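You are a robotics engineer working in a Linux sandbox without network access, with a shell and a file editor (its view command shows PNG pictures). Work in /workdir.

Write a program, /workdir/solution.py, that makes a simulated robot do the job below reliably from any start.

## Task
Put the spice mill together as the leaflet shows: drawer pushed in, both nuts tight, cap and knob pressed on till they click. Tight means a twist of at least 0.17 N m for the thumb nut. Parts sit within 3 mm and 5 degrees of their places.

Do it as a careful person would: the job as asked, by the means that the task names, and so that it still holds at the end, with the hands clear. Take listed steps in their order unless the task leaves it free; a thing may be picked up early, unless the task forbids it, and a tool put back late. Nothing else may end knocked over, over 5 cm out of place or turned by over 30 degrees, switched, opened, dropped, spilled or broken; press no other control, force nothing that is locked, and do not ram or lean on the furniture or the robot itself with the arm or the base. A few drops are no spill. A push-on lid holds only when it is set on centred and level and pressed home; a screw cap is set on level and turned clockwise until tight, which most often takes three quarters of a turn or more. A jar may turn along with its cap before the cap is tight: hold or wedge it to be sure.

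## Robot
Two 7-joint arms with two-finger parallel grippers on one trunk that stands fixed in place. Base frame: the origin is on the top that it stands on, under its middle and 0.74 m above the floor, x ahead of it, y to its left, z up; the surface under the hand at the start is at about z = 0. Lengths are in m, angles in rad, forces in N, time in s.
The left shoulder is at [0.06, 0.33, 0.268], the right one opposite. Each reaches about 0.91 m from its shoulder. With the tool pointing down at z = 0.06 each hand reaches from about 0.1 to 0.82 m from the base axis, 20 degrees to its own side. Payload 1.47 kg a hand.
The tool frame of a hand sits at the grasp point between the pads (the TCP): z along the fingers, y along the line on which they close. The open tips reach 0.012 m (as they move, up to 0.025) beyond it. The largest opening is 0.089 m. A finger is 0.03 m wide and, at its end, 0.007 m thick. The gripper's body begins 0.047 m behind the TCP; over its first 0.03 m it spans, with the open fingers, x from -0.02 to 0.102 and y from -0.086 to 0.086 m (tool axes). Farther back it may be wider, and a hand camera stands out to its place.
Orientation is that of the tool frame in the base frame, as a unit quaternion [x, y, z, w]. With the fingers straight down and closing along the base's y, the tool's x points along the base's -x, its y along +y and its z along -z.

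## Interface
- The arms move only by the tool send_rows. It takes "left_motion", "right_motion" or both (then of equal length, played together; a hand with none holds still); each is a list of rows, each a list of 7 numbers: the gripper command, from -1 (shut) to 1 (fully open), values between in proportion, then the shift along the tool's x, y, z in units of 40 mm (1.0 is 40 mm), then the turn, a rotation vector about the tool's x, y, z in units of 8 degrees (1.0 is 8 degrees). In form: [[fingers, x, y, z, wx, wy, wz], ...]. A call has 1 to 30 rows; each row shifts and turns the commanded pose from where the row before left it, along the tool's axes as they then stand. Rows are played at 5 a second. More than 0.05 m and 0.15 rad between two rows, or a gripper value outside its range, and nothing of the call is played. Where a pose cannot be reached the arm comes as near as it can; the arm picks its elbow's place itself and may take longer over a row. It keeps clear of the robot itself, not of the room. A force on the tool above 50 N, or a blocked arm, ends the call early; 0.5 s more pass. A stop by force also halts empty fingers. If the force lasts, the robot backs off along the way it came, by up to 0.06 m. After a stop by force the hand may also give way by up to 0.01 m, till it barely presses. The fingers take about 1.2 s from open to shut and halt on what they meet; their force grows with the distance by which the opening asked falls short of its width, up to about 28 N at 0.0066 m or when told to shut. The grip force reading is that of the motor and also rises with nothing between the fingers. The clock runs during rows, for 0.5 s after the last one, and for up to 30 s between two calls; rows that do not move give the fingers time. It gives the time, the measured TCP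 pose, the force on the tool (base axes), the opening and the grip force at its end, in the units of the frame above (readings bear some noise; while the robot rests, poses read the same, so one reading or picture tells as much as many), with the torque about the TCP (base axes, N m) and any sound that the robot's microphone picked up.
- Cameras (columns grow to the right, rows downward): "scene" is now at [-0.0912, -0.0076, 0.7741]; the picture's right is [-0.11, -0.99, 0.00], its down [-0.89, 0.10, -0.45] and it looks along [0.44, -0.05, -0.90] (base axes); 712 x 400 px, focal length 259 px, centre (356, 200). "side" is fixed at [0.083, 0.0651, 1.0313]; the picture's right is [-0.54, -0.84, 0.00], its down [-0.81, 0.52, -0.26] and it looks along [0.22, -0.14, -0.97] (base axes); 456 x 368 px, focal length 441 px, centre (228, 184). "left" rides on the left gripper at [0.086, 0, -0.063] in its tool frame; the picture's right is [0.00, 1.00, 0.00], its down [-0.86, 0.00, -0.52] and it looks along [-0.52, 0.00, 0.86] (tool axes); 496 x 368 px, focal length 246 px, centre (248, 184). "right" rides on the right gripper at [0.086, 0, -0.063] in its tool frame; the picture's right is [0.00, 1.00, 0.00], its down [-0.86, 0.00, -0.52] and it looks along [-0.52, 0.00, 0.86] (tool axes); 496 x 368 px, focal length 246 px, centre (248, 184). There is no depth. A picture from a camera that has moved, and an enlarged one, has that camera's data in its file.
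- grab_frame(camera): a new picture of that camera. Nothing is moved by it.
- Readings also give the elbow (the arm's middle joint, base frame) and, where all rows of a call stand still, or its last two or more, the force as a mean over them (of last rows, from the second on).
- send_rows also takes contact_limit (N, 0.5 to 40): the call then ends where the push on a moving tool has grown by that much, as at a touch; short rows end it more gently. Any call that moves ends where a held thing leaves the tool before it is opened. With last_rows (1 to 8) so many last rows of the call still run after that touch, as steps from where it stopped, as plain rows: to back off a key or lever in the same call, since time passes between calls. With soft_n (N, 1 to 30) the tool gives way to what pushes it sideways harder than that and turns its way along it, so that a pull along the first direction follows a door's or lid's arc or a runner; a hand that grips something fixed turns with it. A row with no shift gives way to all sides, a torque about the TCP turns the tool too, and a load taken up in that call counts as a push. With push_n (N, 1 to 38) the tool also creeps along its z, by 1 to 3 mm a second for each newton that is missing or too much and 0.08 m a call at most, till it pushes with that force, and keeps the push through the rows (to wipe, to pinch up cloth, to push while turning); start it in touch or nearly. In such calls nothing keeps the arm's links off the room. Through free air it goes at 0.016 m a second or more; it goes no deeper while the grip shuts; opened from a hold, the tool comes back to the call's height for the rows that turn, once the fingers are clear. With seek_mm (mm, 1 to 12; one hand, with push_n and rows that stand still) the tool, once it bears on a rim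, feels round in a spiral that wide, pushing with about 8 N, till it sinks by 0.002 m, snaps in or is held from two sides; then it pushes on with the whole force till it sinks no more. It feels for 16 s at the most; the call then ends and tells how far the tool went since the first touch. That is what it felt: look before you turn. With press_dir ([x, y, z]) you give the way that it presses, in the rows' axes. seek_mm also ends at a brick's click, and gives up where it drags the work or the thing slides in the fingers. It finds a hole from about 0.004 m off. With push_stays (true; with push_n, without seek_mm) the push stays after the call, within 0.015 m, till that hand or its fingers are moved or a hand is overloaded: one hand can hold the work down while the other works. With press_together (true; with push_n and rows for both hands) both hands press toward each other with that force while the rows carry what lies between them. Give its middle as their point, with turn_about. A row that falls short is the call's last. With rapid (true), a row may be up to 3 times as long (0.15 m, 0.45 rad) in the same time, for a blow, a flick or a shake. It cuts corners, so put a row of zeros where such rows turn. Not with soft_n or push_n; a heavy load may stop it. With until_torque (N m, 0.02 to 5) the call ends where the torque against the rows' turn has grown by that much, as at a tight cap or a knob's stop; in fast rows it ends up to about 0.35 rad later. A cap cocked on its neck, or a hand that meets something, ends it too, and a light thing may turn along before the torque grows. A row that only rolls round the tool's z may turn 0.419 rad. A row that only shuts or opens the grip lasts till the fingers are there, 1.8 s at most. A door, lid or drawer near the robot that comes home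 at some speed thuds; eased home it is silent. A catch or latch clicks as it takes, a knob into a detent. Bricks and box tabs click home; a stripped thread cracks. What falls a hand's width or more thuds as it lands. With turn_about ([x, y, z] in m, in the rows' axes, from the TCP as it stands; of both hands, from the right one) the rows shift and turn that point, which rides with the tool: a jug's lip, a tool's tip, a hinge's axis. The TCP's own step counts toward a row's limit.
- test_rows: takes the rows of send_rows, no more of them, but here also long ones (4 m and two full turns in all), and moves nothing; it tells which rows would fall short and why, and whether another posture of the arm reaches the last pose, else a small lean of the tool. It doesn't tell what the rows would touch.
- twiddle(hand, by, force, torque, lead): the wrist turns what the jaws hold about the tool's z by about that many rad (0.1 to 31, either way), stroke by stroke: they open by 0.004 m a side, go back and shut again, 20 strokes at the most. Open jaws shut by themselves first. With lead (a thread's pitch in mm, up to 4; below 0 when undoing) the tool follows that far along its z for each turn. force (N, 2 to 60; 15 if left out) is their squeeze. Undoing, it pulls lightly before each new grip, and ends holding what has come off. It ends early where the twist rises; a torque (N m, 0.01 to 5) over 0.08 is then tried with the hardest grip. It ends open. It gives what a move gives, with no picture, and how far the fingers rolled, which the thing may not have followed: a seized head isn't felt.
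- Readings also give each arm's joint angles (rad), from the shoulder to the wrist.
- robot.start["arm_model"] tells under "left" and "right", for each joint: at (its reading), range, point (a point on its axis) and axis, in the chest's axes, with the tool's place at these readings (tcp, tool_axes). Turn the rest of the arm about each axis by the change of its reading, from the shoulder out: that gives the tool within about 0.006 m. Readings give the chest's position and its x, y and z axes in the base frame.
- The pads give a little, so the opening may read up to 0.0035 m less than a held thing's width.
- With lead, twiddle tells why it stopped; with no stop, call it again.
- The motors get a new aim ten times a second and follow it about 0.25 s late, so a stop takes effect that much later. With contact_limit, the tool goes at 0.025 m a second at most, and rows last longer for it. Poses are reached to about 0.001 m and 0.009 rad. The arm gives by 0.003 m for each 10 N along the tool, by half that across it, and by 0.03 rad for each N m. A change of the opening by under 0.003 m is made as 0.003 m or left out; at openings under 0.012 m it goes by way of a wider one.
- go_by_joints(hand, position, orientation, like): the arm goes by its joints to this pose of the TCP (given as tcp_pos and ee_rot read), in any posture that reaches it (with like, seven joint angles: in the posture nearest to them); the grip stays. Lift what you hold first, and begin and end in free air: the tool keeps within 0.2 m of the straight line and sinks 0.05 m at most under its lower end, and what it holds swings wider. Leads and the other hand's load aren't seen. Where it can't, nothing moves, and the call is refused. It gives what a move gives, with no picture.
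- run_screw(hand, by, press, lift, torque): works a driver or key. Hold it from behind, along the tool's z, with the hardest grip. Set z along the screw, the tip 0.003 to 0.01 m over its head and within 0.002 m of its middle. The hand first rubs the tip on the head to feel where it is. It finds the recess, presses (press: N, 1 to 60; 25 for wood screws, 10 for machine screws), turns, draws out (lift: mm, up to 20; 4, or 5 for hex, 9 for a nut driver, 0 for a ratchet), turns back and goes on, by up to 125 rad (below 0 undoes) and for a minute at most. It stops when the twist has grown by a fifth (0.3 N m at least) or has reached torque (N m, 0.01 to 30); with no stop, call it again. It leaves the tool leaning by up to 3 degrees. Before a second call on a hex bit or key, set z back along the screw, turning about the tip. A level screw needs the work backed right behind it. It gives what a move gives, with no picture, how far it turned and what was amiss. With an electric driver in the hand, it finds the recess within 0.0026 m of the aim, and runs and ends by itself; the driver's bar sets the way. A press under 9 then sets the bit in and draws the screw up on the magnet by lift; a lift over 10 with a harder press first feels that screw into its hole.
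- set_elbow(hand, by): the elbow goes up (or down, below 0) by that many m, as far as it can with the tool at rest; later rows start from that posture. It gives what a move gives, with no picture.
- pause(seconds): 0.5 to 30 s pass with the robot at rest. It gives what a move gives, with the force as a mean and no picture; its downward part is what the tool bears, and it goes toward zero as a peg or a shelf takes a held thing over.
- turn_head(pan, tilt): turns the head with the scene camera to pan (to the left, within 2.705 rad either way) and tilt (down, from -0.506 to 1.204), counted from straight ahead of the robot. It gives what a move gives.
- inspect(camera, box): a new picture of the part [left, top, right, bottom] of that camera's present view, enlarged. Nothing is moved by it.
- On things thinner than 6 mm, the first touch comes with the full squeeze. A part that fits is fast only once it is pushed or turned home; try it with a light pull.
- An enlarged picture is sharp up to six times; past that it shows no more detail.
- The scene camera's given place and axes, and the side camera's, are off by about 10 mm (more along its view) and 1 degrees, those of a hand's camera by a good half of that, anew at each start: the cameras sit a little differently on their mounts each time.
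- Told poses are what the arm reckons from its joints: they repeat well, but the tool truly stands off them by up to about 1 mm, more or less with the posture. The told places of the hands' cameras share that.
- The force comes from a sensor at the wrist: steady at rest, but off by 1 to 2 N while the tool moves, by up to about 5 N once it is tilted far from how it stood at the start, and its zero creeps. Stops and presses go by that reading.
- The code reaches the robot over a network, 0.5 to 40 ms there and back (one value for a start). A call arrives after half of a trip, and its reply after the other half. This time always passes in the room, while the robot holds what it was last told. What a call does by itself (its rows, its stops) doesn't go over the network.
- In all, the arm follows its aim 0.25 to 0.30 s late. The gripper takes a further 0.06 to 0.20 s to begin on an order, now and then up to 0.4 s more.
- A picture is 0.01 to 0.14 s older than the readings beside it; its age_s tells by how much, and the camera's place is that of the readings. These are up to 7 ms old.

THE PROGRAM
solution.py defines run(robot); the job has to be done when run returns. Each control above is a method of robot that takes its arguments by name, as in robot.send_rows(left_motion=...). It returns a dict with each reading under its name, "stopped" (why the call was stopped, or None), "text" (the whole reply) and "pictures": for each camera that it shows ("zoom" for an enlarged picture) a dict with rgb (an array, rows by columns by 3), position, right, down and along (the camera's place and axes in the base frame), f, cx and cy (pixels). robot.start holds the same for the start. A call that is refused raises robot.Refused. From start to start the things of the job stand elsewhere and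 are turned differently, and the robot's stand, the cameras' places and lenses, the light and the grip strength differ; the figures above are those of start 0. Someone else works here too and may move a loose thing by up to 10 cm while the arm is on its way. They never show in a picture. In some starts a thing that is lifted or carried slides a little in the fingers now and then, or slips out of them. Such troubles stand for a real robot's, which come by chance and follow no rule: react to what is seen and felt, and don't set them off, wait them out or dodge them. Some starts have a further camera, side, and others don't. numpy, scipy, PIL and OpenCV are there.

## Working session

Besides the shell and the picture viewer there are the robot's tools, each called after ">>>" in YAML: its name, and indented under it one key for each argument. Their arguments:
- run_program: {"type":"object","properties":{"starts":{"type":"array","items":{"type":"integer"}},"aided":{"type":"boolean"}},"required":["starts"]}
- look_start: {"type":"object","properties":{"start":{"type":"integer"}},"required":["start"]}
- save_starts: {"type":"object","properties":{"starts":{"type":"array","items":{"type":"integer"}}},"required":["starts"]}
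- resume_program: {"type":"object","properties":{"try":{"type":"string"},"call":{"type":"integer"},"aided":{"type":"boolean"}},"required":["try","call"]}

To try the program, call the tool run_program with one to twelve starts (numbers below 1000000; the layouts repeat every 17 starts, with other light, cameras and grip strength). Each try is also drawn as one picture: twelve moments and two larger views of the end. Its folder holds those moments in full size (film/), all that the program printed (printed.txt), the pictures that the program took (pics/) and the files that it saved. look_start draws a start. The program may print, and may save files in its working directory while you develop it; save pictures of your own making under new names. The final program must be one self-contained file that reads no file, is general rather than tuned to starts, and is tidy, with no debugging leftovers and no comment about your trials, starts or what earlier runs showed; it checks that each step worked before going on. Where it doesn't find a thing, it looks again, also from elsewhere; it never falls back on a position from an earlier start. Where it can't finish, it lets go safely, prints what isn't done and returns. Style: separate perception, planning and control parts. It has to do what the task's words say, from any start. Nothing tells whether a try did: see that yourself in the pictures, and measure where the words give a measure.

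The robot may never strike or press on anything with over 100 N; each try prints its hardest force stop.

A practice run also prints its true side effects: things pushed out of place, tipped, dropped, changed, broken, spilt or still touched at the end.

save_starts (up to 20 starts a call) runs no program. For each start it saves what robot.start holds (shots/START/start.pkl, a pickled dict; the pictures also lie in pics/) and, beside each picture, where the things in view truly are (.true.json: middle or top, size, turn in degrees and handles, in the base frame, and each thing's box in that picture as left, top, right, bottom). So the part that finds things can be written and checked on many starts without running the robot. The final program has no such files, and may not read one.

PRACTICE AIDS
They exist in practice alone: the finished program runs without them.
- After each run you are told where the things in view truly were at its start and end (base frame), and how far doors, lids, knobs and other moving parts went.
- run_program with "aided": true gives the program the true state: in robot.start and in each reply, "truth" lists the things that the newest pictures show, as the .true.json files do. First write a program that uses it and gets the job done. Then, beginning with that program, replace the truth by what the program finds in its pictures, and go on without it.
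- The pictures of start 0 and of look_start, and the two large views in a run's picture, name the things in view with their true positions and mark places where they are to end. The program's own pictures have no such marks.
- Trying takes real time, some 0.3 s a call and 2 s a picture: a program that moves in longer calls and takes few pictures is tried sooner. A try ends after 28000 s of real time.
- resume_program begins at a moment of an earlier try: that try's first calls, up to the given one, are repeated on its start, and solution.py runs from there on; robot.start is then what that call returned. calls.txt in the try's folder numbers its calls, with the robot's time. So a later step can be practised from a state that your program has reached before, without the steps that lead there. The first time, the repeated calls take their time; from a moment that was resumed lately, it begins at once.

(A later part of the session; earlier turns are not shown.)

```bash
cd /workdir && cat src/r_job.py
```

```text
# ======================================================================================
# The job
# ======================================================================================
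LEAD, TIGHT, TIGHT_ENOUGH = 1 * MM, 0.235, 0.195  # the nuts' thread, and their twists in N m
TRIES = 7


class Job:
    def __init__(self, robot):
        self.rig, self.scene = Rig(robot), Scene()
        self.planner = Planner({side: hand.chain for side, hand in self.rig.hands.items()}, self.scene)
        self.mover = Mover(self.rig, self.planner)
        self.lookout = Lookout(self.rig, self.mover)

    def steps(self):
        drawer, spindle, ring, hopper, first_nut, second_nut, wheel, crank, cap, knob = SEATS
        return [("look the table over", self.lookout.set_up),
                ("turn the case to face the robot", self.turn_case),
                ("put the drawer in", self.mount, drawer),
                ("push the drawer home", self.push_drawer, drawer),
                ("put the spindle in", self.mount, spindle),
                ("put the burr ring in", self.mount, ring),
                ("put the hopper on", self.mount, hopper),
                ("start the first nut", self.mount, first_nut),
                ("tighten the first nut", self.tighten, first_nut),
                ("start the second nut", self.mount, second_nut),
                ("tighten the second nut", self.tighten, second_nut),
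                ("put the setting wheel on", self.mount, wheel),
                ("put the crank on", self.mount_crank, crank),
                ("put the cap on", self.mount, cap),
                ("press the cap till it clicks", self.press_cap),
                ("put the knob on", self.mount, knob),
                ("press the knob till it clicks", self.pinch_knob)]

    def run(self):
        steps = self.steps()
        while steps and self.attempt(*steps[0]):
            steps.pop(0)
        self.stand_clear()
        print("Not done: " + "; ".join(step[0] for step in steps) if steps else "The spice mill is put together.")

    def attempt(self, name, step, *arguments):
        """Do a step; after a setback come clear and try again."""
        for tried in range(TRIES):
            try:
                if tried:
                    self.mover.come_clear()
                    self.lookout.take_stock()
                step(*arguments)
                self.planner.barred = []
                return True
            except Setback as setback:
                print(f"Trying to {name}: {setback}.")
        return False

    def stand_clear(self):
        for _ in range(3):
            try:
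                self.mover.come_clear()
                for hand in self.rig.hands.values():
                    self.mover.park(hand)
                    hand.set_opening(WIDEST)
                return
            except Setback as setback:
                print(f"Trying to stand clear: {setback}.")

    # ---- Getting hold of parts

    def take(self, thing, transfer):
        hand = self.mover.travel(transfer.take)
        self.lookout.confirm(hand, thing)
        self.mover.pick(hand, thing, transfer.grasp)
        return hand

    def shift(self, thing, sweep=(), leeway=0.0):
        """Lay a part on a free spot, upright if that can be done; tells whether there was a way."""
        self.planner.leeway = leeway
        transfer = self.planner.shifting(thing, True, sweep) or self.planner.shifting(thing, False, sweep)
        self.planner.leeway = 0.0
        if transfer:
            self.take(thing, transfer)
            self.mover.put_down(transfer.leave)
        return bool(transfer)

    def clear(self, sweep, keep=None, also_free=()):
        """Move loose parts out of a sweep."""
        for thing in self.planner.in_the_way(sweep, [thing for thing in self.scene.loose if thing is not keep]):
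            if self.lookout.examine(thing) and self.planner.in_the_way(sweep, [thing]):
                if not any(self.shift(thing, [*sweep, *also_free], leeway) for leeway in (0.0, 2 * MM)):
                    raise Setback(f"the {thing.kind.name} is in the way and cannot be taken")

    def plan_mounting(self, thing, seat):
        """A transfer of the part to its seat; or None, once things lie better for the next try."""
        for leeway in (0.0, 2 * MM):
            self.planner.leeway = leeway
            transfer = self.planner.mounting(thing, seat)
            self.planner.leeway = 0.0
            if transfer or self.shift(thing, (), leeway):
                return transfer
        if self.planner.barred:
            self.planner.barred = []
            return None
        for other in sorted(self.scene.loose, key=lambda other: norm(other.middle - thing.middle))[1:3]:
            if norm(other.middle - thing.middle) < 0.12 and self.lookout.examine(other) and self.shift(other):
                return None
        raise Setback(f"there is no way to take the {thing.kind.name}")

    def fetch(self, seat):
        """Take up the part for a seat, with the way there cleared. Returns the hand and its stance at the seat."""
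        for _ in range(6):
            thing = self.lookout.get(seat.kind, self.scene.place_of(seat).p)
            if transfer := self.plan_mounting(thing, seat):
                sweep = self.planner.sweep(transfer.leave, transfer.grasp.load(seat.kind))
                self.clear(sweep, thing, self.planner.sweep(transfer.take))
                return self.take(thing, transfer), transfer.leave
        raise Setback(f"the {seat.kind.name} cannot be brought to lie well")

    # ---- Putting parts on

    def present(self, hand, seat, stance):
        """Hold the load before its seat and look at both. Returns the tool's pose that sets it on."""
        for _ in range(3):
            self.mover.travel(stance)
            self.lookout.check_load(hand)
            self.lookout.check_mill(hand)
            grasp = Grasp(hand.load.pose.inverse(), hand.width)
            tool = min((self.scene.place_of(seat) * level(seat.short, yaw) * grasp.pose for yaw in seat.yaws),
                       key=lambda pose: norm(stance.tool.step_to(pose)[3:]))
            off = stance.tool.step_to(tool)
            if norm(off[:3]) < 7 * MM + norm(seat.short) * (seat.kind is not DRAWER) and norm(off[3:]) < 8 * DEG:
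                return tool
            stance = self.planner.seating(seat, hand.side, grasp, self.planner.rooms(self.scene.things)[hand.side])
        raise Setback(f"the {seat.kind.name} keeps sliding in the fingers")

    def set_on(self, hand, seat, tool):
        way = self.scene.place_of(seat).R @ (seat.way - seat.short)
        out, mover = unit(way), self.mover
        if seat.kind is HOPPER:
            over_studs = tool.raised(22 * MM)
            led = self.scene.on_spindle(over_studs * hand.load.pose) * hand.load.pose.inverse()
            hand.creep(led.shifted(way - 22 * MM * EZ), 5 * MM)
            mover.work_in(hand, led, out, overrun=0)
            hand.feel(over_studs)
        else:
            hand.creep(tool.shifted(way), 5 * MM)
        if seat.kind is DRAWER:
            mover.work_in(hand, tool, out, limit=4, overrun=0)
        elif seat.kind is KNOB:
            mover.work_in(hand, tool, out, limit=2, overrun=0)
        else:
            mover.work_in(hand, tool, out)
        if seat.kind is NUT:
            self.start_thread(hand)
        if seat.kind is CAP:
            self.rig.sounds = ""
            hand.feel(hand.pose.raised(-9 * MM), 16, 1.5 * MM)
            hand.nudge(4 * MM * EZ)

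    def start_thread(self, hand):
        """Turn the nut on its stud under a light push, and pull to see that the thread has caught."""
        axis, roll, first = hand.held.pose.p, min(hand.stance.roll, TWIST_LIMIT - hand.twist, 3.9), hand.aim.raised(-0.6 * MM)
        hand.follow([first.turned(-angle * EZ, axis).raised(-angle * LEAD / (2 * np.pi)) for angle in np.arange(0, roll, 0.13)])
        calm = hand.force[2]
        hand.nudge(2.5 * MM * EZ)
        if hand.force[2] > calm - 2.5:
            raise Setback("the nut's thread has not caught")
        hand.nudge(-2 * MM * EZ)

    def mount(self, seat):
        hand, stance = self.fetch(seat)
        for tries_left in (2, 1, 0):
            tool = self.present(hand, seat, stance)
            try:
                self.set_on(hand, seat, tool)
                break
            except Setback:
                if not hand.load or not tries_left:
                    raise
                stance = hand.stance
                self.mover.withdraw(hand)
        thing = self.mover.release(hand, self.scene.mill)
        if seat.kind is CAP and self.clicks():
            thing.pose = self.scene.place_of(seat)
        elif seat.kind not in (DRAWER, NUT):
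            self.verify(thing, seat)

    def verify(self, thing, seat):
        """See that a part sits at its seat, or is ready to be pressed there. If not, it counts as loose again."""
        bearer = SPINDLE if seat.kind in (RING, HOPPER, WHEEL, CRANK) else CRANK if seat.kind in (CAP, KNOB) else None
        short = norm(seat.short)
        for _ in range(2):
            share = self.lookout.inspect_mill(thing, *[other for other in self.scene.mill if other.kind is bearer])
            off = self.scene.place_of(seat).local(thing.pose.p)
            if share > 0.7 * SEEN and norm(off[:2]) < 3 * MM and off[2] < short + 2.5 * MM and thing.pose.tilt < 7 * DEG:
                thing.pose = thing.pose.raised(0 if short else -off[2])
                return
        self.scene.mill.remove(thing)
        self.scene.loose.append(thing)
        raise Setback(f"the {seat.kind.name} is not seen at its place")

    # ---- The steps that are more than putting on

    def turn_case(self):
        """Turn the case on the board if its front faces away, so that the drawer cannot go in."""
        for _ in range(3):
            if self.planner.drawer_can_go_in(self.scene.case.pose):
                return
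            stance = self.lookout.required(self.planner.turning_case(), "way to turn the case")
            self.clear(stance.sweep)
            hand = self.mover.travel(stance)
            self.lookout.check_mill(hand)
            self.mover.close_in(hand, self.scene.case.pose * stance.grasp.pose)
            self.mover.grip(hand, stance.grasp.width)
            self.lookout.mill_lost = True
            hand.nudge(5.5 * MM * EZ, 2 * MM)
            for tool, _ in stance.sweep[1:]:
                hand.follow(hand.line(Pose(np.r_[tool.p[:2], hand.aim.p[2]], tool.R), 5 * MM, 0.07))
            hand.feel(hand.pose.raised(-8 * MM), 12, 1.5 * MM)
            self.scene.move_mill(level(np.r_[(hand.pose * stance.grasp.pose.inverse()).p[:2], CASE.floor],
                                       (hand.pose * stance.grasp.pose.inverse()).yaw))
            hand.stance = Stance(hand.side, hand.pose, stance.way, hand.joints, stance.opening)
            self.mover.withdraw(hand)
            self.lookout.inspect_mill(self.scene.case)
            self.lookout.mill_lost = False
        raise Setback("the case does not come round")

    def push_drawer(self, seat):
        """Take the drawer by its knob, lift its front, which sinks while it stands out, and push it home."""
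        drawer = self.scene.first(DRAWER)
        for _ in range(3):
            if self.lookout.inspect_mill(drawer) < 0.7 * SEEN:
                raise Setback("the drawer is not seen in the case")
            place, knob = self.scene.place_of(seat), drawer.pose(DRAWER_KNOB)
            if norm(knob - place(DRAWER_KNOB)) < 2.2 * MM:
                return
            transfer = self.lookout.required(self.planner.pushing(knob), "way to the drawer")
            self.clear(self.planner.sweep(transfer.take) + self.planner.sweep(transfer.leave))
            hand, home, inward = self.mover.travel(transfer.take), transfer.leave.tool, place.R @ EY
            self.mover.close_in(hand, transfer.take.tool)
            self.mover.grip(hand, DRAWER_KNOB_WIDTH)
            hand.feel(home.shifted((hand.pose.p - home.p) @ inward * inward), 6, 3 * MM)
            hand.feel(home.shifted(-4 * MM * inward), 6, 4 * MM)
            hand.feel(home.shifted(3 * MM * inward), 4, 1.5 * MM)
            drawer.pose, hand.stance = place.shifted(hand.pose.p - home.p), transfer.leave
            self.mover.withdraw(hand)
        raise Setback("the drawer is not home")

    def tighten(self, seat):
        """Run the nut down stroke by stroke, then turn it on in small steps till it is tight."""
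        nut = min((t for t in self.scene.mill if t.kind is NUT), key=lambda t: norm(t.pose.p - self.scene.place_of(seat).p))
        stance = self.planner.screwing(seat, nut)
        hand, width = self.mover.travel(stance), HANDLES[NUT][0].width
        self.lookout.check_mill(hand)
        place = self.scene.place_of(seat)
        first = Pose(np.r_[place.p[:2], stance.tool.p[2]], stance.tool.R)
        self.mover.close_in(hand, first)
        begin, stroke = hand.twist, min(stance.roll, TWIST_LIMIT - hand.twist)
        for _ in range(int(8 * 2 * np.pi / stroke) + 1):
            self.mover.grip(hand, width)
            stopped = hand.roll(stroke, until_torque=0.1)
            hand.set_opening(stance.opening)
            hand.roll(begin - hand.twist)
            if stopped:
                break
        hand.move(first)
        nut.pose = place
        calm, twist = hand.torque[2], 0.0
        self.mover.grip(hand, width)
        for _ in range(10):
            hand.roll(8 * DEG, 4 * DEG)
            twist = max(twist, hand.torque[2] - calm)
            if twist > TIGHT:
                break
        self.mover.withdraw(hand)
        self.lookout.inspect_mill(nut)
        if twist < TIGHT_ENOUGH or nut.pose.p[2] - place.p[2] > 2.5 * MM:
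            raise Setback("the nut is not tight")

    def square_spindle(self):
        """Grip the spindle's square from one side after another till the fingers lie flat, and turn it in line."""
        spindle = self.scene.first(SPINDLE)
        yaws = self.scene.case.pose.yaw + np.arange(4) * np.pi / 2
        stance = self.planner.gripping(spindle.pose(SPINDLE_SQUARE - 2.5 * MM * EZ), 7 * MM, yaws, [spindle], [9 * MM])
        hand = self.mover.travel(stance)
        self.lookout.check_mill(hand)
        self.mover.close_in(hand, self.scene.on_spindle(stance.tool))
        step = -np.sign(hand.twist) * 28 * DEG
        for steps in range(5):
            hand.set_opening(0)
            if hand.opening < 7.8 * MM:
                hand.roll(-steps * step, 0.2)
                break
            hand.set_opening(stance.opening)
            hand.roll(step)
        self.mover.withdraw(hand)

    def mount_crank(self, seat):
        self.square_spindle()
        self.mount(seat)

    def clicks(self):
        return self.rig.sounds.count("snap") - self.rig.sounds.count("pop")

    def press_cap(self, clicks=1):
        """Press on the cap with shut fingers, unless it has clicked."""
        if self.clicks() < clicks:
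            cap = self.scene.first(CAP)
            stance = self.planner.gripping(cap.pose(18 * MM * EZ), 0, np.arange(12) * 30 * DEG, [cap], [0])
            hand = self.mover.travel(stance)
            self.mover.close_in(hand, stance.tool)
            hand.feel(stance.tool.raised(-15 * MM), 27, 1.5 * MM)
            self.mover.withdraw(hand)
        if self.clicks() < clicks:
            raise Setback("the cap has not clicked")

    def pinch_knob(self):
        """Squeeze the knob onto the crank, which could not bear a push from above, and turn the crank to its place."""
        crank, knob, case = self.scene.first(CRANK), self.scene.first(KNOB), self.scene.case
        stance = self.planner.pinching(crank, knob)
        hand = self.mover.travel(stance)
        self.mover.close_in(hand, stance.tool)
        self.mover.grip(hand, KNOB_STACK)
        off = wrap(case.pose.yaw - crank.pose.yaw) * EZ
        if norm(off) > DEG:
            hand.follow(hand.line(hand.aim.turned(off, crank.pose.p), 3 * MM))
            crank.pose = crank.pose.turned(off)
        knob.pose = self.scene.place_of(SEATS[-1])
        self.mover.withdraw(hand)
        self.lookout.inspect_mill(crank, knob)
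        if "pop" in self.rig.sounds:
            self.press_cap(2)
        if self.clicks() < 2:
            raise Setback("the knob has not clicked")
        if abs(wrap(case.pose.yaw - crank.pose.yaw)) > 3 * DEG:
            raise Setback("the crank does not point along the case")


def run(robot):
    Job(robot).run()
```

```bash
cd /workdir && cat src/e_survey.py; cat dev/hooks.py; cat dev/dd.py
```

```text
# ======================================================================================
# Perception: the cameras' places, and the things of the job
# ======================================================================================
SEARCH_ORDER = [HOPPER, DRAWER, RING, CRANK, SPINDLE, WHEEL, NUT, CAP, KNOB]
FIXED = [1e-6] * 6
PADS = 17 * MM * EZ  # about where the pads bear, in the tool's frame


def calibrate_on_fingers(camera, sightings):
    """Correct a hand's camera by pairs of its fingers and a view of them. Returns how well they then agree."""
    before, tries = dict(vars(camera)), []
    for fingers, view in [*sightings, (None, None)]:
        vars(camera).update(before)
        if fingers:
            aim_camera(view, [fingers], [])
        adjust([(f, [v], FIXED, 0.05 * MM) for f, v in sightings], [], 2 * MM if fingers else 6 * MM, [camera])
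        tries.append((np.mean([agreement(f, [v], [], 0.25 * MM)[0] for f, v in sightings]), dict(vars(camera))))
        if tries[-1][0] > 0.8:
            break
    share, state = max(tries, key=lambda entry: entry[0])
    vars(camera).update(state)
    return share


def find_level(kind, views, others, spots=None, turns=None):
    """The best fit of a thing that stands level, or None."""
    spots = likely_spots(kind, views, others, 3) if spots is None else spots
    found = find(kind, spots, turns_of(kind, 0) if turns is None else turns, views, others, 4)
    return found[0][1] if found and agreement(found[0][1], views, others, kind.radius / 40)[0] > 0.3 else None


def find_surroundings(board, views, others):
    """The rest on the board, and the leaflet, which faces the robot from behind the board."""
    rest = find_level(REST, views, others, board.pose(np.array([(-160, 60, 20), (160, -60, 20)]) * MM))
    spots = likely_spots(LEAFLET, views, others, 2, (board.pose.p[0], 0.8), (-0.35, 0.35))
    facing = np.array([turn(yaw * DEG * EZ) for yaw in range(-120, -59, 10)])
    return rest, find_level(LEAFLET, views, others, spots, facing)


def face_case(case, views, others):
    """Turn the fitted case round if its front is on the other side."""
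    case.pose = max((case.pose.turned(angle * EZ) for angle in (0, np.pi)),
                    key=lambda pose: merit(Thing.of(case.kind, pose), views, others))


def part_turns(kind, thorough):
    return turns_of(kind, np.pi / 2 if kind is WHEEL else np.pi if kind.is_round or thorough else 0.4)


def find_part(kind, views, others, thorough=False, barred=()):
    """The best fit of a loose part anywhere on the table, or None."""
    spots = [spot for spot in likely_spots(kind, views, others, 12 if thorough else 5)
             if all(norm((spot - other.pose(kind.lump))[:2]) > kind.radius for other in barred if other.kind is kind)]
    found = find(kind, spots, part_turns(kind, thorough), views, others, 12 if thorough else 6)
    if not found:
        return None
    settle(found[0][1], views, others)
    return found[0][1]


def unevenness(view, face):
    """How much the middle of a flat round face, which lies in the xy plane of a pose, stands out from its rim."""
    ring = np.array([heading(angle) for angle in np.arange(16) * np.pi / 8])
    middle, rim = (view.read(view.tones, face(np.vstack([ring * radius * MM for radius in radii])))[0].sum(1)
                   for radii in ((1, 2, 3), (5.5, 6.5)))
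    return float(np.sqrt(np.mean((middle / np.median(rim) - 1) ** 2)))


def face_cap(cap, views, others):
    """Turn the fitted cap end for end if its hole is at the other end."""
    vote = 0.0
    for view, (height, sense) in itertools.product(views, ((0, -1), (16 * MM, 1))):
        face = cap.pose * Pose(height * EZ)
        frontal = sense * unit(view.pose.p - face.p) @ face.R[:, 2]
        if frontal > 0.15 and view.shows(face.p[None], others)[0]:
            vote += sense * frontal * np.clip(np.log(unevenness(view, face) / 0.07 + 1e-3), -1, 1)
    if vote > 0:
        cap.pose = cap.pose.turned(np.pi * cap.pose.R[:, 0], cap.middle)


def refit_part(thing, views, others):
    """Fit a loose part anew to close views of its spot, also as it would lie otherwise. Returns the agreement."""
    kind = thing.kind
    adjust([(thing, views, np.repeat([4 * MM, 0.2], 3), 0.5 * MM)], others, 4 * MM)
    share = agreement(thing, views, others)[0]
    is_perched = share > 0.5 and thing.middle[2] > BOARD_TOP + CASE_TOP
    if not is_perched:
        if kind.is_round or share < 0.6:
            rivals = find(kind, [thing.pose(kind.lump)], part_turns(kind, share < 0.35), views, others, 4)
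            thing.pose = max([(merit(thing, views, others), thing), *rivals], key=lambda entry: entry[0])[1].pose
        settle(thing, views, others)
        thing.pose = thing.pose.raised(max(0, np.percentile(ground(thing.cloud, others) - thing.cloud[:, 2], 99)))
    if kind is CAP:
        face_cap(thing, views, others)
    return agreement(thing, views, others)[0]


def doubt_about(thing, point, shifts, angles):
    """The covariance of a pose that is in doubt by shifts, and by turns about a point."""
    lever = np.eye(6)
    lever[:3, 3:] = cross(np.eye(3), thing.pose.p - point).T
    return lever @ np.diag(np.square(np.r_[shifts, angles])) @ lever.T


def slid_poses(thing, tool, view, others, count):
    """Poses to which a held part may have slid and swung between the pads, those that a view bears out best."""
    clues = clues_about(thing.corners, 20 * MM, 0.5 * MM, [view], others, 1)
    slides = np.arange(-12, 13, 1.5) * MM
    steps = np.array(list(itertools.product(slides, slides, np.arange(-6, 7) * 0.05)))
    turns = Rotation.from_rotvec(steps[:, 2:] * tool.R[:, 1]).as_matrix()
    pads = tool(PADS) + steps[:, :2] @ tool.R.T[::2]
    lumps = pads + turns @ (thing.pose(thing.kind.lump) - tool(PADS))
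    scores = sum((clue.score(thing.kind, turns @ thing.pose.R, lumps[:, None], clue.sketch(thing, 120))[:, 0]
                  for clue in clues), np.zeros(len(steps)))
    for _ in range(count):
        best = scores.argmax()
        scores[(abs(steps - steps[best]) < [2 * MM, 2 * MM, 0.07]).all(1)] = -np.inf
        yield Pose(pads[best], turns[best]) * Pose(-tool(PADS)) * thing.pose


def refit_load(thing, tool, view, others):
    """Fit a held part: as it was gripped, as it has sunk between the pads, or swung there. Returns the agreement."""
    sight = np.r_[thing.middle - view.pose.p, 0, 0, 0] * 0.3 * MM / thing.mesh.radius
    shake = np.outer(sight, sight) + doubt_about(thing, thing.middle, [0.2 * MM] * 3, [0.15 * MM / thing.mesh.radius] * 3)
    down = unit(tool.R[2, 1] * tool.R[:, 1] - EZ)

    def fitted(pose, shift, angle, handicap):
        trial, axes, sinking = Thing.of(thing.kind, pose), block_diag(tool.R, tool.R), np.r_[1.5 * MM * down, 0, 0, 0]
        doubt = doubt_about(Thing(thing.mesh, tool.inverse() * pose), PADS, [shift, 0.3 * MM, shift], [angle] * 3)
        adjust([(trial, [view], axes @ doubt @ axes.T + np.outer(sinking, sinking), shake)], others, 3 * MM)
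        return agreement(trial, [view], others, 0.3 * MM)[0] - handicap, trial.pose

    tries = [fitted(thing.pose.shifted(by * MM * down), 0.6 * MM, 0.02, 0.05 * (by > 0)) for by in (0, 2.5, 5, 7.5, 10)]
    if max(share for share, _ in tries) < 0.45:
        tries += [fitted(pose, 1.2 * MM, 0.04, 0.2) for pose in [thing.pose, *slid_poses(thing, tool, view, others, 6)]]
    share, thing.pose = max(tries, key=lambda entry: entry[0])
    if os.environ.get("V"): print([round(t[0], 2) for t in tries])  # DEV
    return share


def refit_drawer(drawer, case, views, others):
    """Fit the drawer as it may lie in the case: at any depth, and level or with its front sunk over the sill."""
    guesses = [Thing.of(DRAWER, case.pose * Pose(SEATS[0].place - out * MM * EY).turned(sunk * DEG * EX, SILL))
               for out in range(0, 60, 3) for sunk in (0, 5, 10) if sunk < out / 3 + 1]
    guesses = sorted(guesses, key=lambda guess: -agreement(guess, views, others, 2 * MM)[0])[:6]
    for guess in guesses:
        adjust([(guess, views, doubt_about(guess, case.pose(SILL), [2 * MM] * 3, [0.04] * 3), 0.15 * MM)], others, 5 * MM)
    drawer.pose = max(guesses, key=lambda guess: agreement(guess, views, others)[0]).pose


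def refit_mill(mill, views, others):
    """Fit the whole mill: as it stood, or as it has been shoved. Returns the agreement."""
    tries = []
    for shift, angle in ((0.8 * MM, 0.004), (4 * MM, 0.04)):
        trial = Thing.of(mill.kind, mill.pose)
        adjust([(trial, views, level_doubt(shift, angle), 0.3 * MM)], others, 2.5 * shift)
        tries.append((agreement(trial, views, others)[0] - 0.13 * len(tries), trial.pose))
    share, mill.pose = max(tries, key=lambda entry: entry[0])
    return share


def steady(view, landmark, others):
    """Take out of one view what its camera is off by just there, so that it shows a landmark where that is."""
    view.told, view.camera = view.pose, Camera(0.7 * MM, 0.002)
    adjust([(landmark, [view], FIXED, 0.05 * MM)], others, 2 * MM, [view.camera])
import builtins, pickle, time as _time, os as _os, traceback as _tb
_log=open("log.txt","w"); _S={'t':0,'n':0,'truth':{},'job':None,'k':0}
np.set_printoptions(precision=1,suppress=True,linewidth=200); cv2.setNumThreads(1)
def log(*a): builtins.print(f"[{_S['n']} {_S['t']:.0f}]",*a,file=_log,flush=True)
def print(*a): builtins.print(*a); log('PRINT',*a)
_K={'mill drawer':DRAWER,'cone spindle':SPINDLE,'burr ring':RING,'mill hopper':HOPPER,'thumb nut':NUT,'setting wheel':WHEEL,'mill crank':CRANK,'spindle cap':CAP,'crank knob':KNOB,'spice mill case':CASE,'spice mill board':CUTTING_BOARD,'spice mill leaflet':LEAFLET}
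def _err(th):
    c=[t for t in _S['truth'].get(th.kind.name,[])]
    if not c: return ''
    t=min(c,key=lambda t:norm(th.middle-t['centre']))
    return f"E{(th.middle-t['centre'])*1000}"+(f" tilt {th.pose.tilt/DEG:.1f}/{t['tilt']}" if th.pose.tilt>.004 or t['tilt'] else '')+(f" yaw {t['yaw']}" if th.kind is SPINDLE else '' if th.kind.is_round else f" dyaw {wrap(th.pose.yaw-t['yaw']*DEG,np.pi if th.kind in(HOPPER,CUTTING_BOARD) else 2*np.pi)/DEG:.1f}")
def _draw(v,things,name):
    im=(255*np.clip(v.rgb.astype(np.float32)/255.,0,1)**.7).astype(np.uint8).copy()
    for t in things:
        P=t.pose(t.mesh.outline(t.pose.local(v.pose.p),t.mesh.samples)[0])
        if len(P): 
            for p in np.clip(v.project(P[v.meets(P,[o for o in things if o is not t])[0]>-.0015]),-9999,9999): cv2.circle(im,(int(p[0]*16),int(p[1]*16)),12,(255,0,255),-1,cv2.LINE_AA,4)
    _S['k']+=1; cv2.imwrite(f"v{_S['n']:04d}_{_S['k']%10}_{name.replace(' ','')}.jpg",im[:,:,::-1])
def _wrap(owner,name,after):
    f=owner[name] if isinstance(owner,dict) else getattr(owner,name)
    def g(*a,**k):
        t0=_time.process_time(); r=f(*a,**k); after(r,_time.process_time()-t0,*a,**k); return r
    owner.__setitem__(name,g) if isinstance(owner,dict) else setattr(owner,name,g)
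def _call(r,dt,rig,control,**k):
    _S['n']+=1; _S['t']=r.get('time',_S['t']); new={}
    for t in r.get('truth') or []:
        if t['name'] in _K: new.setdefault(_K[t['name']].name,[]).append(t)
    _S['truth'].update(new)
    if _S.get('verbose') and control=='send_rows':
        h=rig.hands['left' if 'left_motion' in k else 'right']; log('      rows',len(k[h.side+'_motion']),h.pose.p*1000,'F',h.force,'M',np.round(h.torque,2).tolist(),f'q7 {h.joints[6]:.2f}')
    if control=='test_rows' and 'fall short' in r['text']: log('  TEST',len(*k.values()),r['text'][:300].replace('\n',' '))
    if r.get('heard'): log('  HEARD',r['heard'])
    if r.get('stopped') and 'force on the tool changed' not in r['stopped']: log('  STOP',r['stopped'][:150])
_wrap(Rig,'call',_call)
G=globals(); TRIES=int(CONFIG.get('tries',TRIES))
def _dump(name,*obj): pickle.dump(_pack(obj),open(f"d{_S['n']:04d}_{name}.pkl",'wb'))
def _pack(o):
    if isinstance(o,Kind): return ('K',o.name)
    if isinstance(o,Pose): return ('P',o.p,o.R)
    if isinstance(o,Thing): return ('T',o.kind.name if o.kind and o.kind.name in _KN else (o.mesh.points,o.mesh.faces,o.mesh.materials),o.pose.p,o.pose.R)
    if isinstance(o,View): return ('V',vars(o.camera).copy(),_pack(o.told),o.focal,o.centre,cv2.imencode('.png',o.rgb)[1],_pack(o.body[:1]))
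    if isinstance(o,(list,tuple)): return ['L']+[_pack(x) for x in o]
    return o
_KN={k.name:k for k in [*_K.values(),REST]}
def _unpack(o):
    if isinstance(o,list): return [_unpack(x) for x in o[1:]]
    if isinstance(o,tuple):
        if o[0]=='K': return _KN[o[1]]
        if o[0]=='P': return Pose(*o[1:])
        if o[0]=='T': return Thing.of(_KN[o[1]],Pose(*o[2:])) if isinstance(o[1],str) else Thing(Mesh(o[1]),Pose(*o[2:]))
        if o[0]=='V': c=Camera(0,0); vars(c).update(o[1]); return View(c,_unpack(o[2]),o[3],o[4],cv2.imdecode(o[5],1),_unpack(o[6]))
    return o
def _show(tag,th,views,others,r,dt,extra=''):
    log(f'  {tag} {th.kind.name} {r:.2f} at {th.middle*1000}',_err(th),extra,f'{dt:.1f}s')
    for v in views: _draw(v,[th],tag+th.kind.name)
_wrap(G,'calibrate_on_fingers',lambda r,dt,cam,s:(log(f'  fingers {r:.2f}',cam.correction*1000,f'{dt:.1f}s'),[_draw(v,[f],'fingers') for f,v in s]))
_rp=refit_part
def refit_part(th,views,others):
    t0=_time.process_time(); _dump('part',th,views,others); r=_rp(th,views,others); _show('examine',th,views,others,r,_time.process_time()-t0,f'merit {merit(th,views,others):.0f}'); return r
_rl=refit_load
def refit_load(th,tool,view,others):
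    t0=_time.process_time(); _dump('load',th,tool,view,others); b=tool.inverse()*th.pose; m=b(th.mesh.middle); r=_rl(th,tool,view,others); a=tool.inverse()*th.pose
    _show('load',th,[view],others,r,_time.process_time()-t0,f'moved {(a(th.mesh.middle)-m)*1000} {b.step_to(a)[3:]/DEG}'); return r
_rm=refit_mill
def refit_mill(m,views,others):
    t0=_time.process_time(); _dump('mill',m,views,others); b=m.pose; r=_rm(m,views,others); e=_err(Thing.of(CASE,m.pose))
    log(f'  mill {r:.2f} moved',b.step_to(m.pose)[[0,1,5]]*[1000,1000,1/DEG],e,f'{_time.process_time()-t0:.1f}s')
    for v in views: _draw(v,[m],'mill')
    return r
_wrap(G,'find_part',lambda r,dt,kind,views,others,*a:log('  find',kind.name,*((f'{agreement(r,views,others)[0]:.2f} at',r.middle*1000,_err(r)) if r else ['NONE']),f'{dt:.1f}s'))
_wrap(Hand,'look',lambda r,dt,*a:_S.setdefault('views',[]).append(r) or _S['views'].__delitem__(slice(0,-2)))
_wrap(G,'unevenness',lambda r,dt,v,f:log(f'    uneven {r:.3f} frontal {unit(v.pose.p-f.p)@f.R[:,2]:.2f}'))
_cf=Lookout.confirm
def _confirm(self,hand,th):
    m=th.middle
    try: _cf(self,hand,th)
    finally: v=_S['views'][-1:]; a=agreement(th,v,self.scene.things); _show('confirm',th,v,[],a[0],0,f'len {a[1]*1000:.0f} moved {(th.middle-m)*1000}')
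Lookout.confirm=_confirm
def _im(r,dt,self,*parts):
    for th in parts: log(f'  inspect {th.kind.name} {r:.2f} case-frame',self.scene.case.pose.local(th.pose.p)*1000,_err(th))
    for v in _S['views']: _draw(v,parts,'inspect')
_wrap(Lookout,'inspect_mill',_im)
def _st(s): return f"{s.side[0]} t{180-s.tool.tilt/DEG:.0f} az{s.tool.yaw/DEG:.0f} o{(s.opening or 0)*1000:.0f} {s.tool.p*1000}"+(f' roll{s.roll:.1f}' if hasattr(s,'roll') else '')
def _tr(tag): return lambda r,dt,self,th,*a:log(' ',tag,th.kind.name,f'w{r.grasp.width*1000:.0f} take({_st(r.take)}) leave({_st(r.leave)}) c{r.cost:.1f}' if r else None,f'{dt:.1f}s')
_wrap(Planner,'mounting',_tr('mounting')); _wrap(Planner,'shifting',_tr('shifting'))
for _n in('screwing','pinching','gripping','turning_case'): _wrap(Planner,_n,(lambda n:lambda r,dt,*a,**k:log(' ',n,r and _st(r),f'{dt:.1f}s'))(_n))
def _go(r,dt,self,hand,stance):
    if not r: log('  NOROUTE',hand.side,np.round(hand.joints,2).tolist(),'->',np.round(stance.joints,2).tolist(),_st(stance)); _dump('route',hand.side,hand.joints,stance.joints,stance.start,self.scene.things[3:],hand.load)
    elif np.abs(hand.joints-stance.joints).max()>float(CONFIG.get('drift',.3)): log('  DRIFT',np.round(hand.joints,2).tolist(),'wanted',np.round(stance.joints,2).tolist(),_st(stance))
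_wrap(Mover,'go',_go)
_fe=Hand.feel
def _feel(self,target,*a,**k):
    f0=self.force; r=_fe(self,target,*a,**k)
    if r or norm(self.pose.p-target.p)>.001: log('    feel',a,'touch' if r else 'free','off',(self.pose.p-target.p)*1000,'dF',self.force-f0)
    return r
Hand.feel=_feel
_wrap(Hand,'set_opening',lambda r,dt,h,o:o==0 and log(f'    shut {h.opening*1000:.1f}',*[t['yaw'] for t in _S['truth'].get('spindle',[]) if h.opening<.011]))
_wrap(Hand,'roll',lambda r,dt,h,a,*x,**k:(k or x) and log(f'    roll {a:.2f} Mz {h.torque[2]:.3f} F',h.force,f'z {h.pose.p[2]*1000:.1f} q7 {h.joints[6]:.2f}',*[t['yaw'] for t in _S['truth'].get('thumb nut',[]) if norm((t['centre']-h.pose.p)[:2])<.01]))
_at=Job.attempt
def _attempt(self,name,*a):
    if _S.get('skip'):
        if name!=_S['skip']: return True
        _S['skip']=None
    sc=self.scene; log('STEP',name,f'cpu {_time.process_time():.0f}')
    pickle.dump(dict(name=name,n=_S['n'],start={k:v for k,v in _S['start'].items() if k!='truth'},scene=_pack([sc.fixed[3:],sc.mill,sc.loose]),head=vars(self.rig.head),sounds=self.rig.sounds,busy=self.planner.busy,hands={s:(vars(h.camera),_pack(h.aim),h.asked) for s,h in self.rig.hands.items()}),open(f"state{_S['n']:04d}.pkl",'wb'))
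    _S['verbose']='verbose' in CONFIG and any(v in name for v in CONFIG['verbose'].split(','))
    if name==CONFIG.get('stop'): raise SystemExit
    r=_at(self,name,*a)
    if name.startswith('look') and r:
        for t in sc.fixed[3:]+sc.mill: log('  ',t.kind.name,t.pose.p*1000,_err(t))
    return r
Job.attempt=_attempt
def run(robot):
    start=robot.start; st=None
    if start['time']>0:
        st=pickle.load(open(CONFIG['resume'],'rb'))
        class Proxy:
            def __getattr__(s,n): return st['start'] if n=='start' else getattr(robot,n)
        _S.update(start=st['start'],n=st['n'],skip=st['name'],t=start['time']); job=Job(Proxy()); sc=job.scene
        f,sc.mill,sc.loose=_unpack(st['scene']); sc.fixed+=f; vars(job.rig.head).update(st['head']); job.rig.sounds=st['sounds']; job.planner.busy=st['busy']; job.lookout.is_set_up=True
        for s,h in job.rig.hands.items(): c,a,h.asked=st['hands'][s]; vars(h.camera).update(c); h.aim=_unpack(a); h.read(start)
    else: _S['start']=start; job=Job(robot)
    try: (G[CONFIG['main']](job) if 'main' in CONFIG else job.run())
    except SystemExit: pass
    except Exception: log(_tb.format_exc()); raise
    log('END',f'cpu {_time.process_time():.0f}')
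"""load the current sources with the dump helpers"""
import glob,os,pickle,sys,time
os.environ["OPENBLAS_NUM_THREADS"]="1"
for f in sorted(glob.glob('/workdir/src/*.py')): exec(compile(open(f).read(),f,'exec'))
_h=open('/workdir/dev/hooks.py').read()
_K={'mill drawer':DRAWER,'cone spindle':SPINDLE,'burr ring':RING,'mill hopper':HOPPER,'thumb nut':NUT,'setting wheel':WHEEL,'mill crank':CRANK,'spindle cap':CAP,'crank knob':KNOB,'spice mill case':CASE,'spice mill board':CUTTING_BOARD,'spice mill leaflet':LEAFLET}
exec(_h[_h.index('def _pack'):_h.index('def _show')])
np.set_printoptions(precision=1,suppress=True,linewidth=200)
def load(p): return _unpack(pickle.load(open(p,'rb')))
def draw(v,things,gamma=.7):
    im=(255*np.clip(v.rgb.astype(np.float32)/255.,0,1)**gamma).astype(np.uint8).copy()
    for t in things:
        P=t.pose(t.mesh.outline(t.pose.local(v.pose.p),t.mesh.samples)[0])
        for p in np.clip(v.project(P),-9999,9999): cv2.circle(im,(int(p[0]*16),int(p[1]*16)),12,(255,0,255),-1,cv2.LINE_AA,4)
    return im
def sheet(ims,name,cols=4,w=400):
    ims=[cv2.resize(i,(w,int(w*368/496)),interpolation=cv2.INTER_AREA) for i in ims]
    while len(ims)%cols: ims.append(ims[0]*0)
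    cv2.imwrite(name,np.vstack([np.hstack(ims[i:i+cols]) for i in range(0,len(ims),cols)])[:,:,::-1])
```

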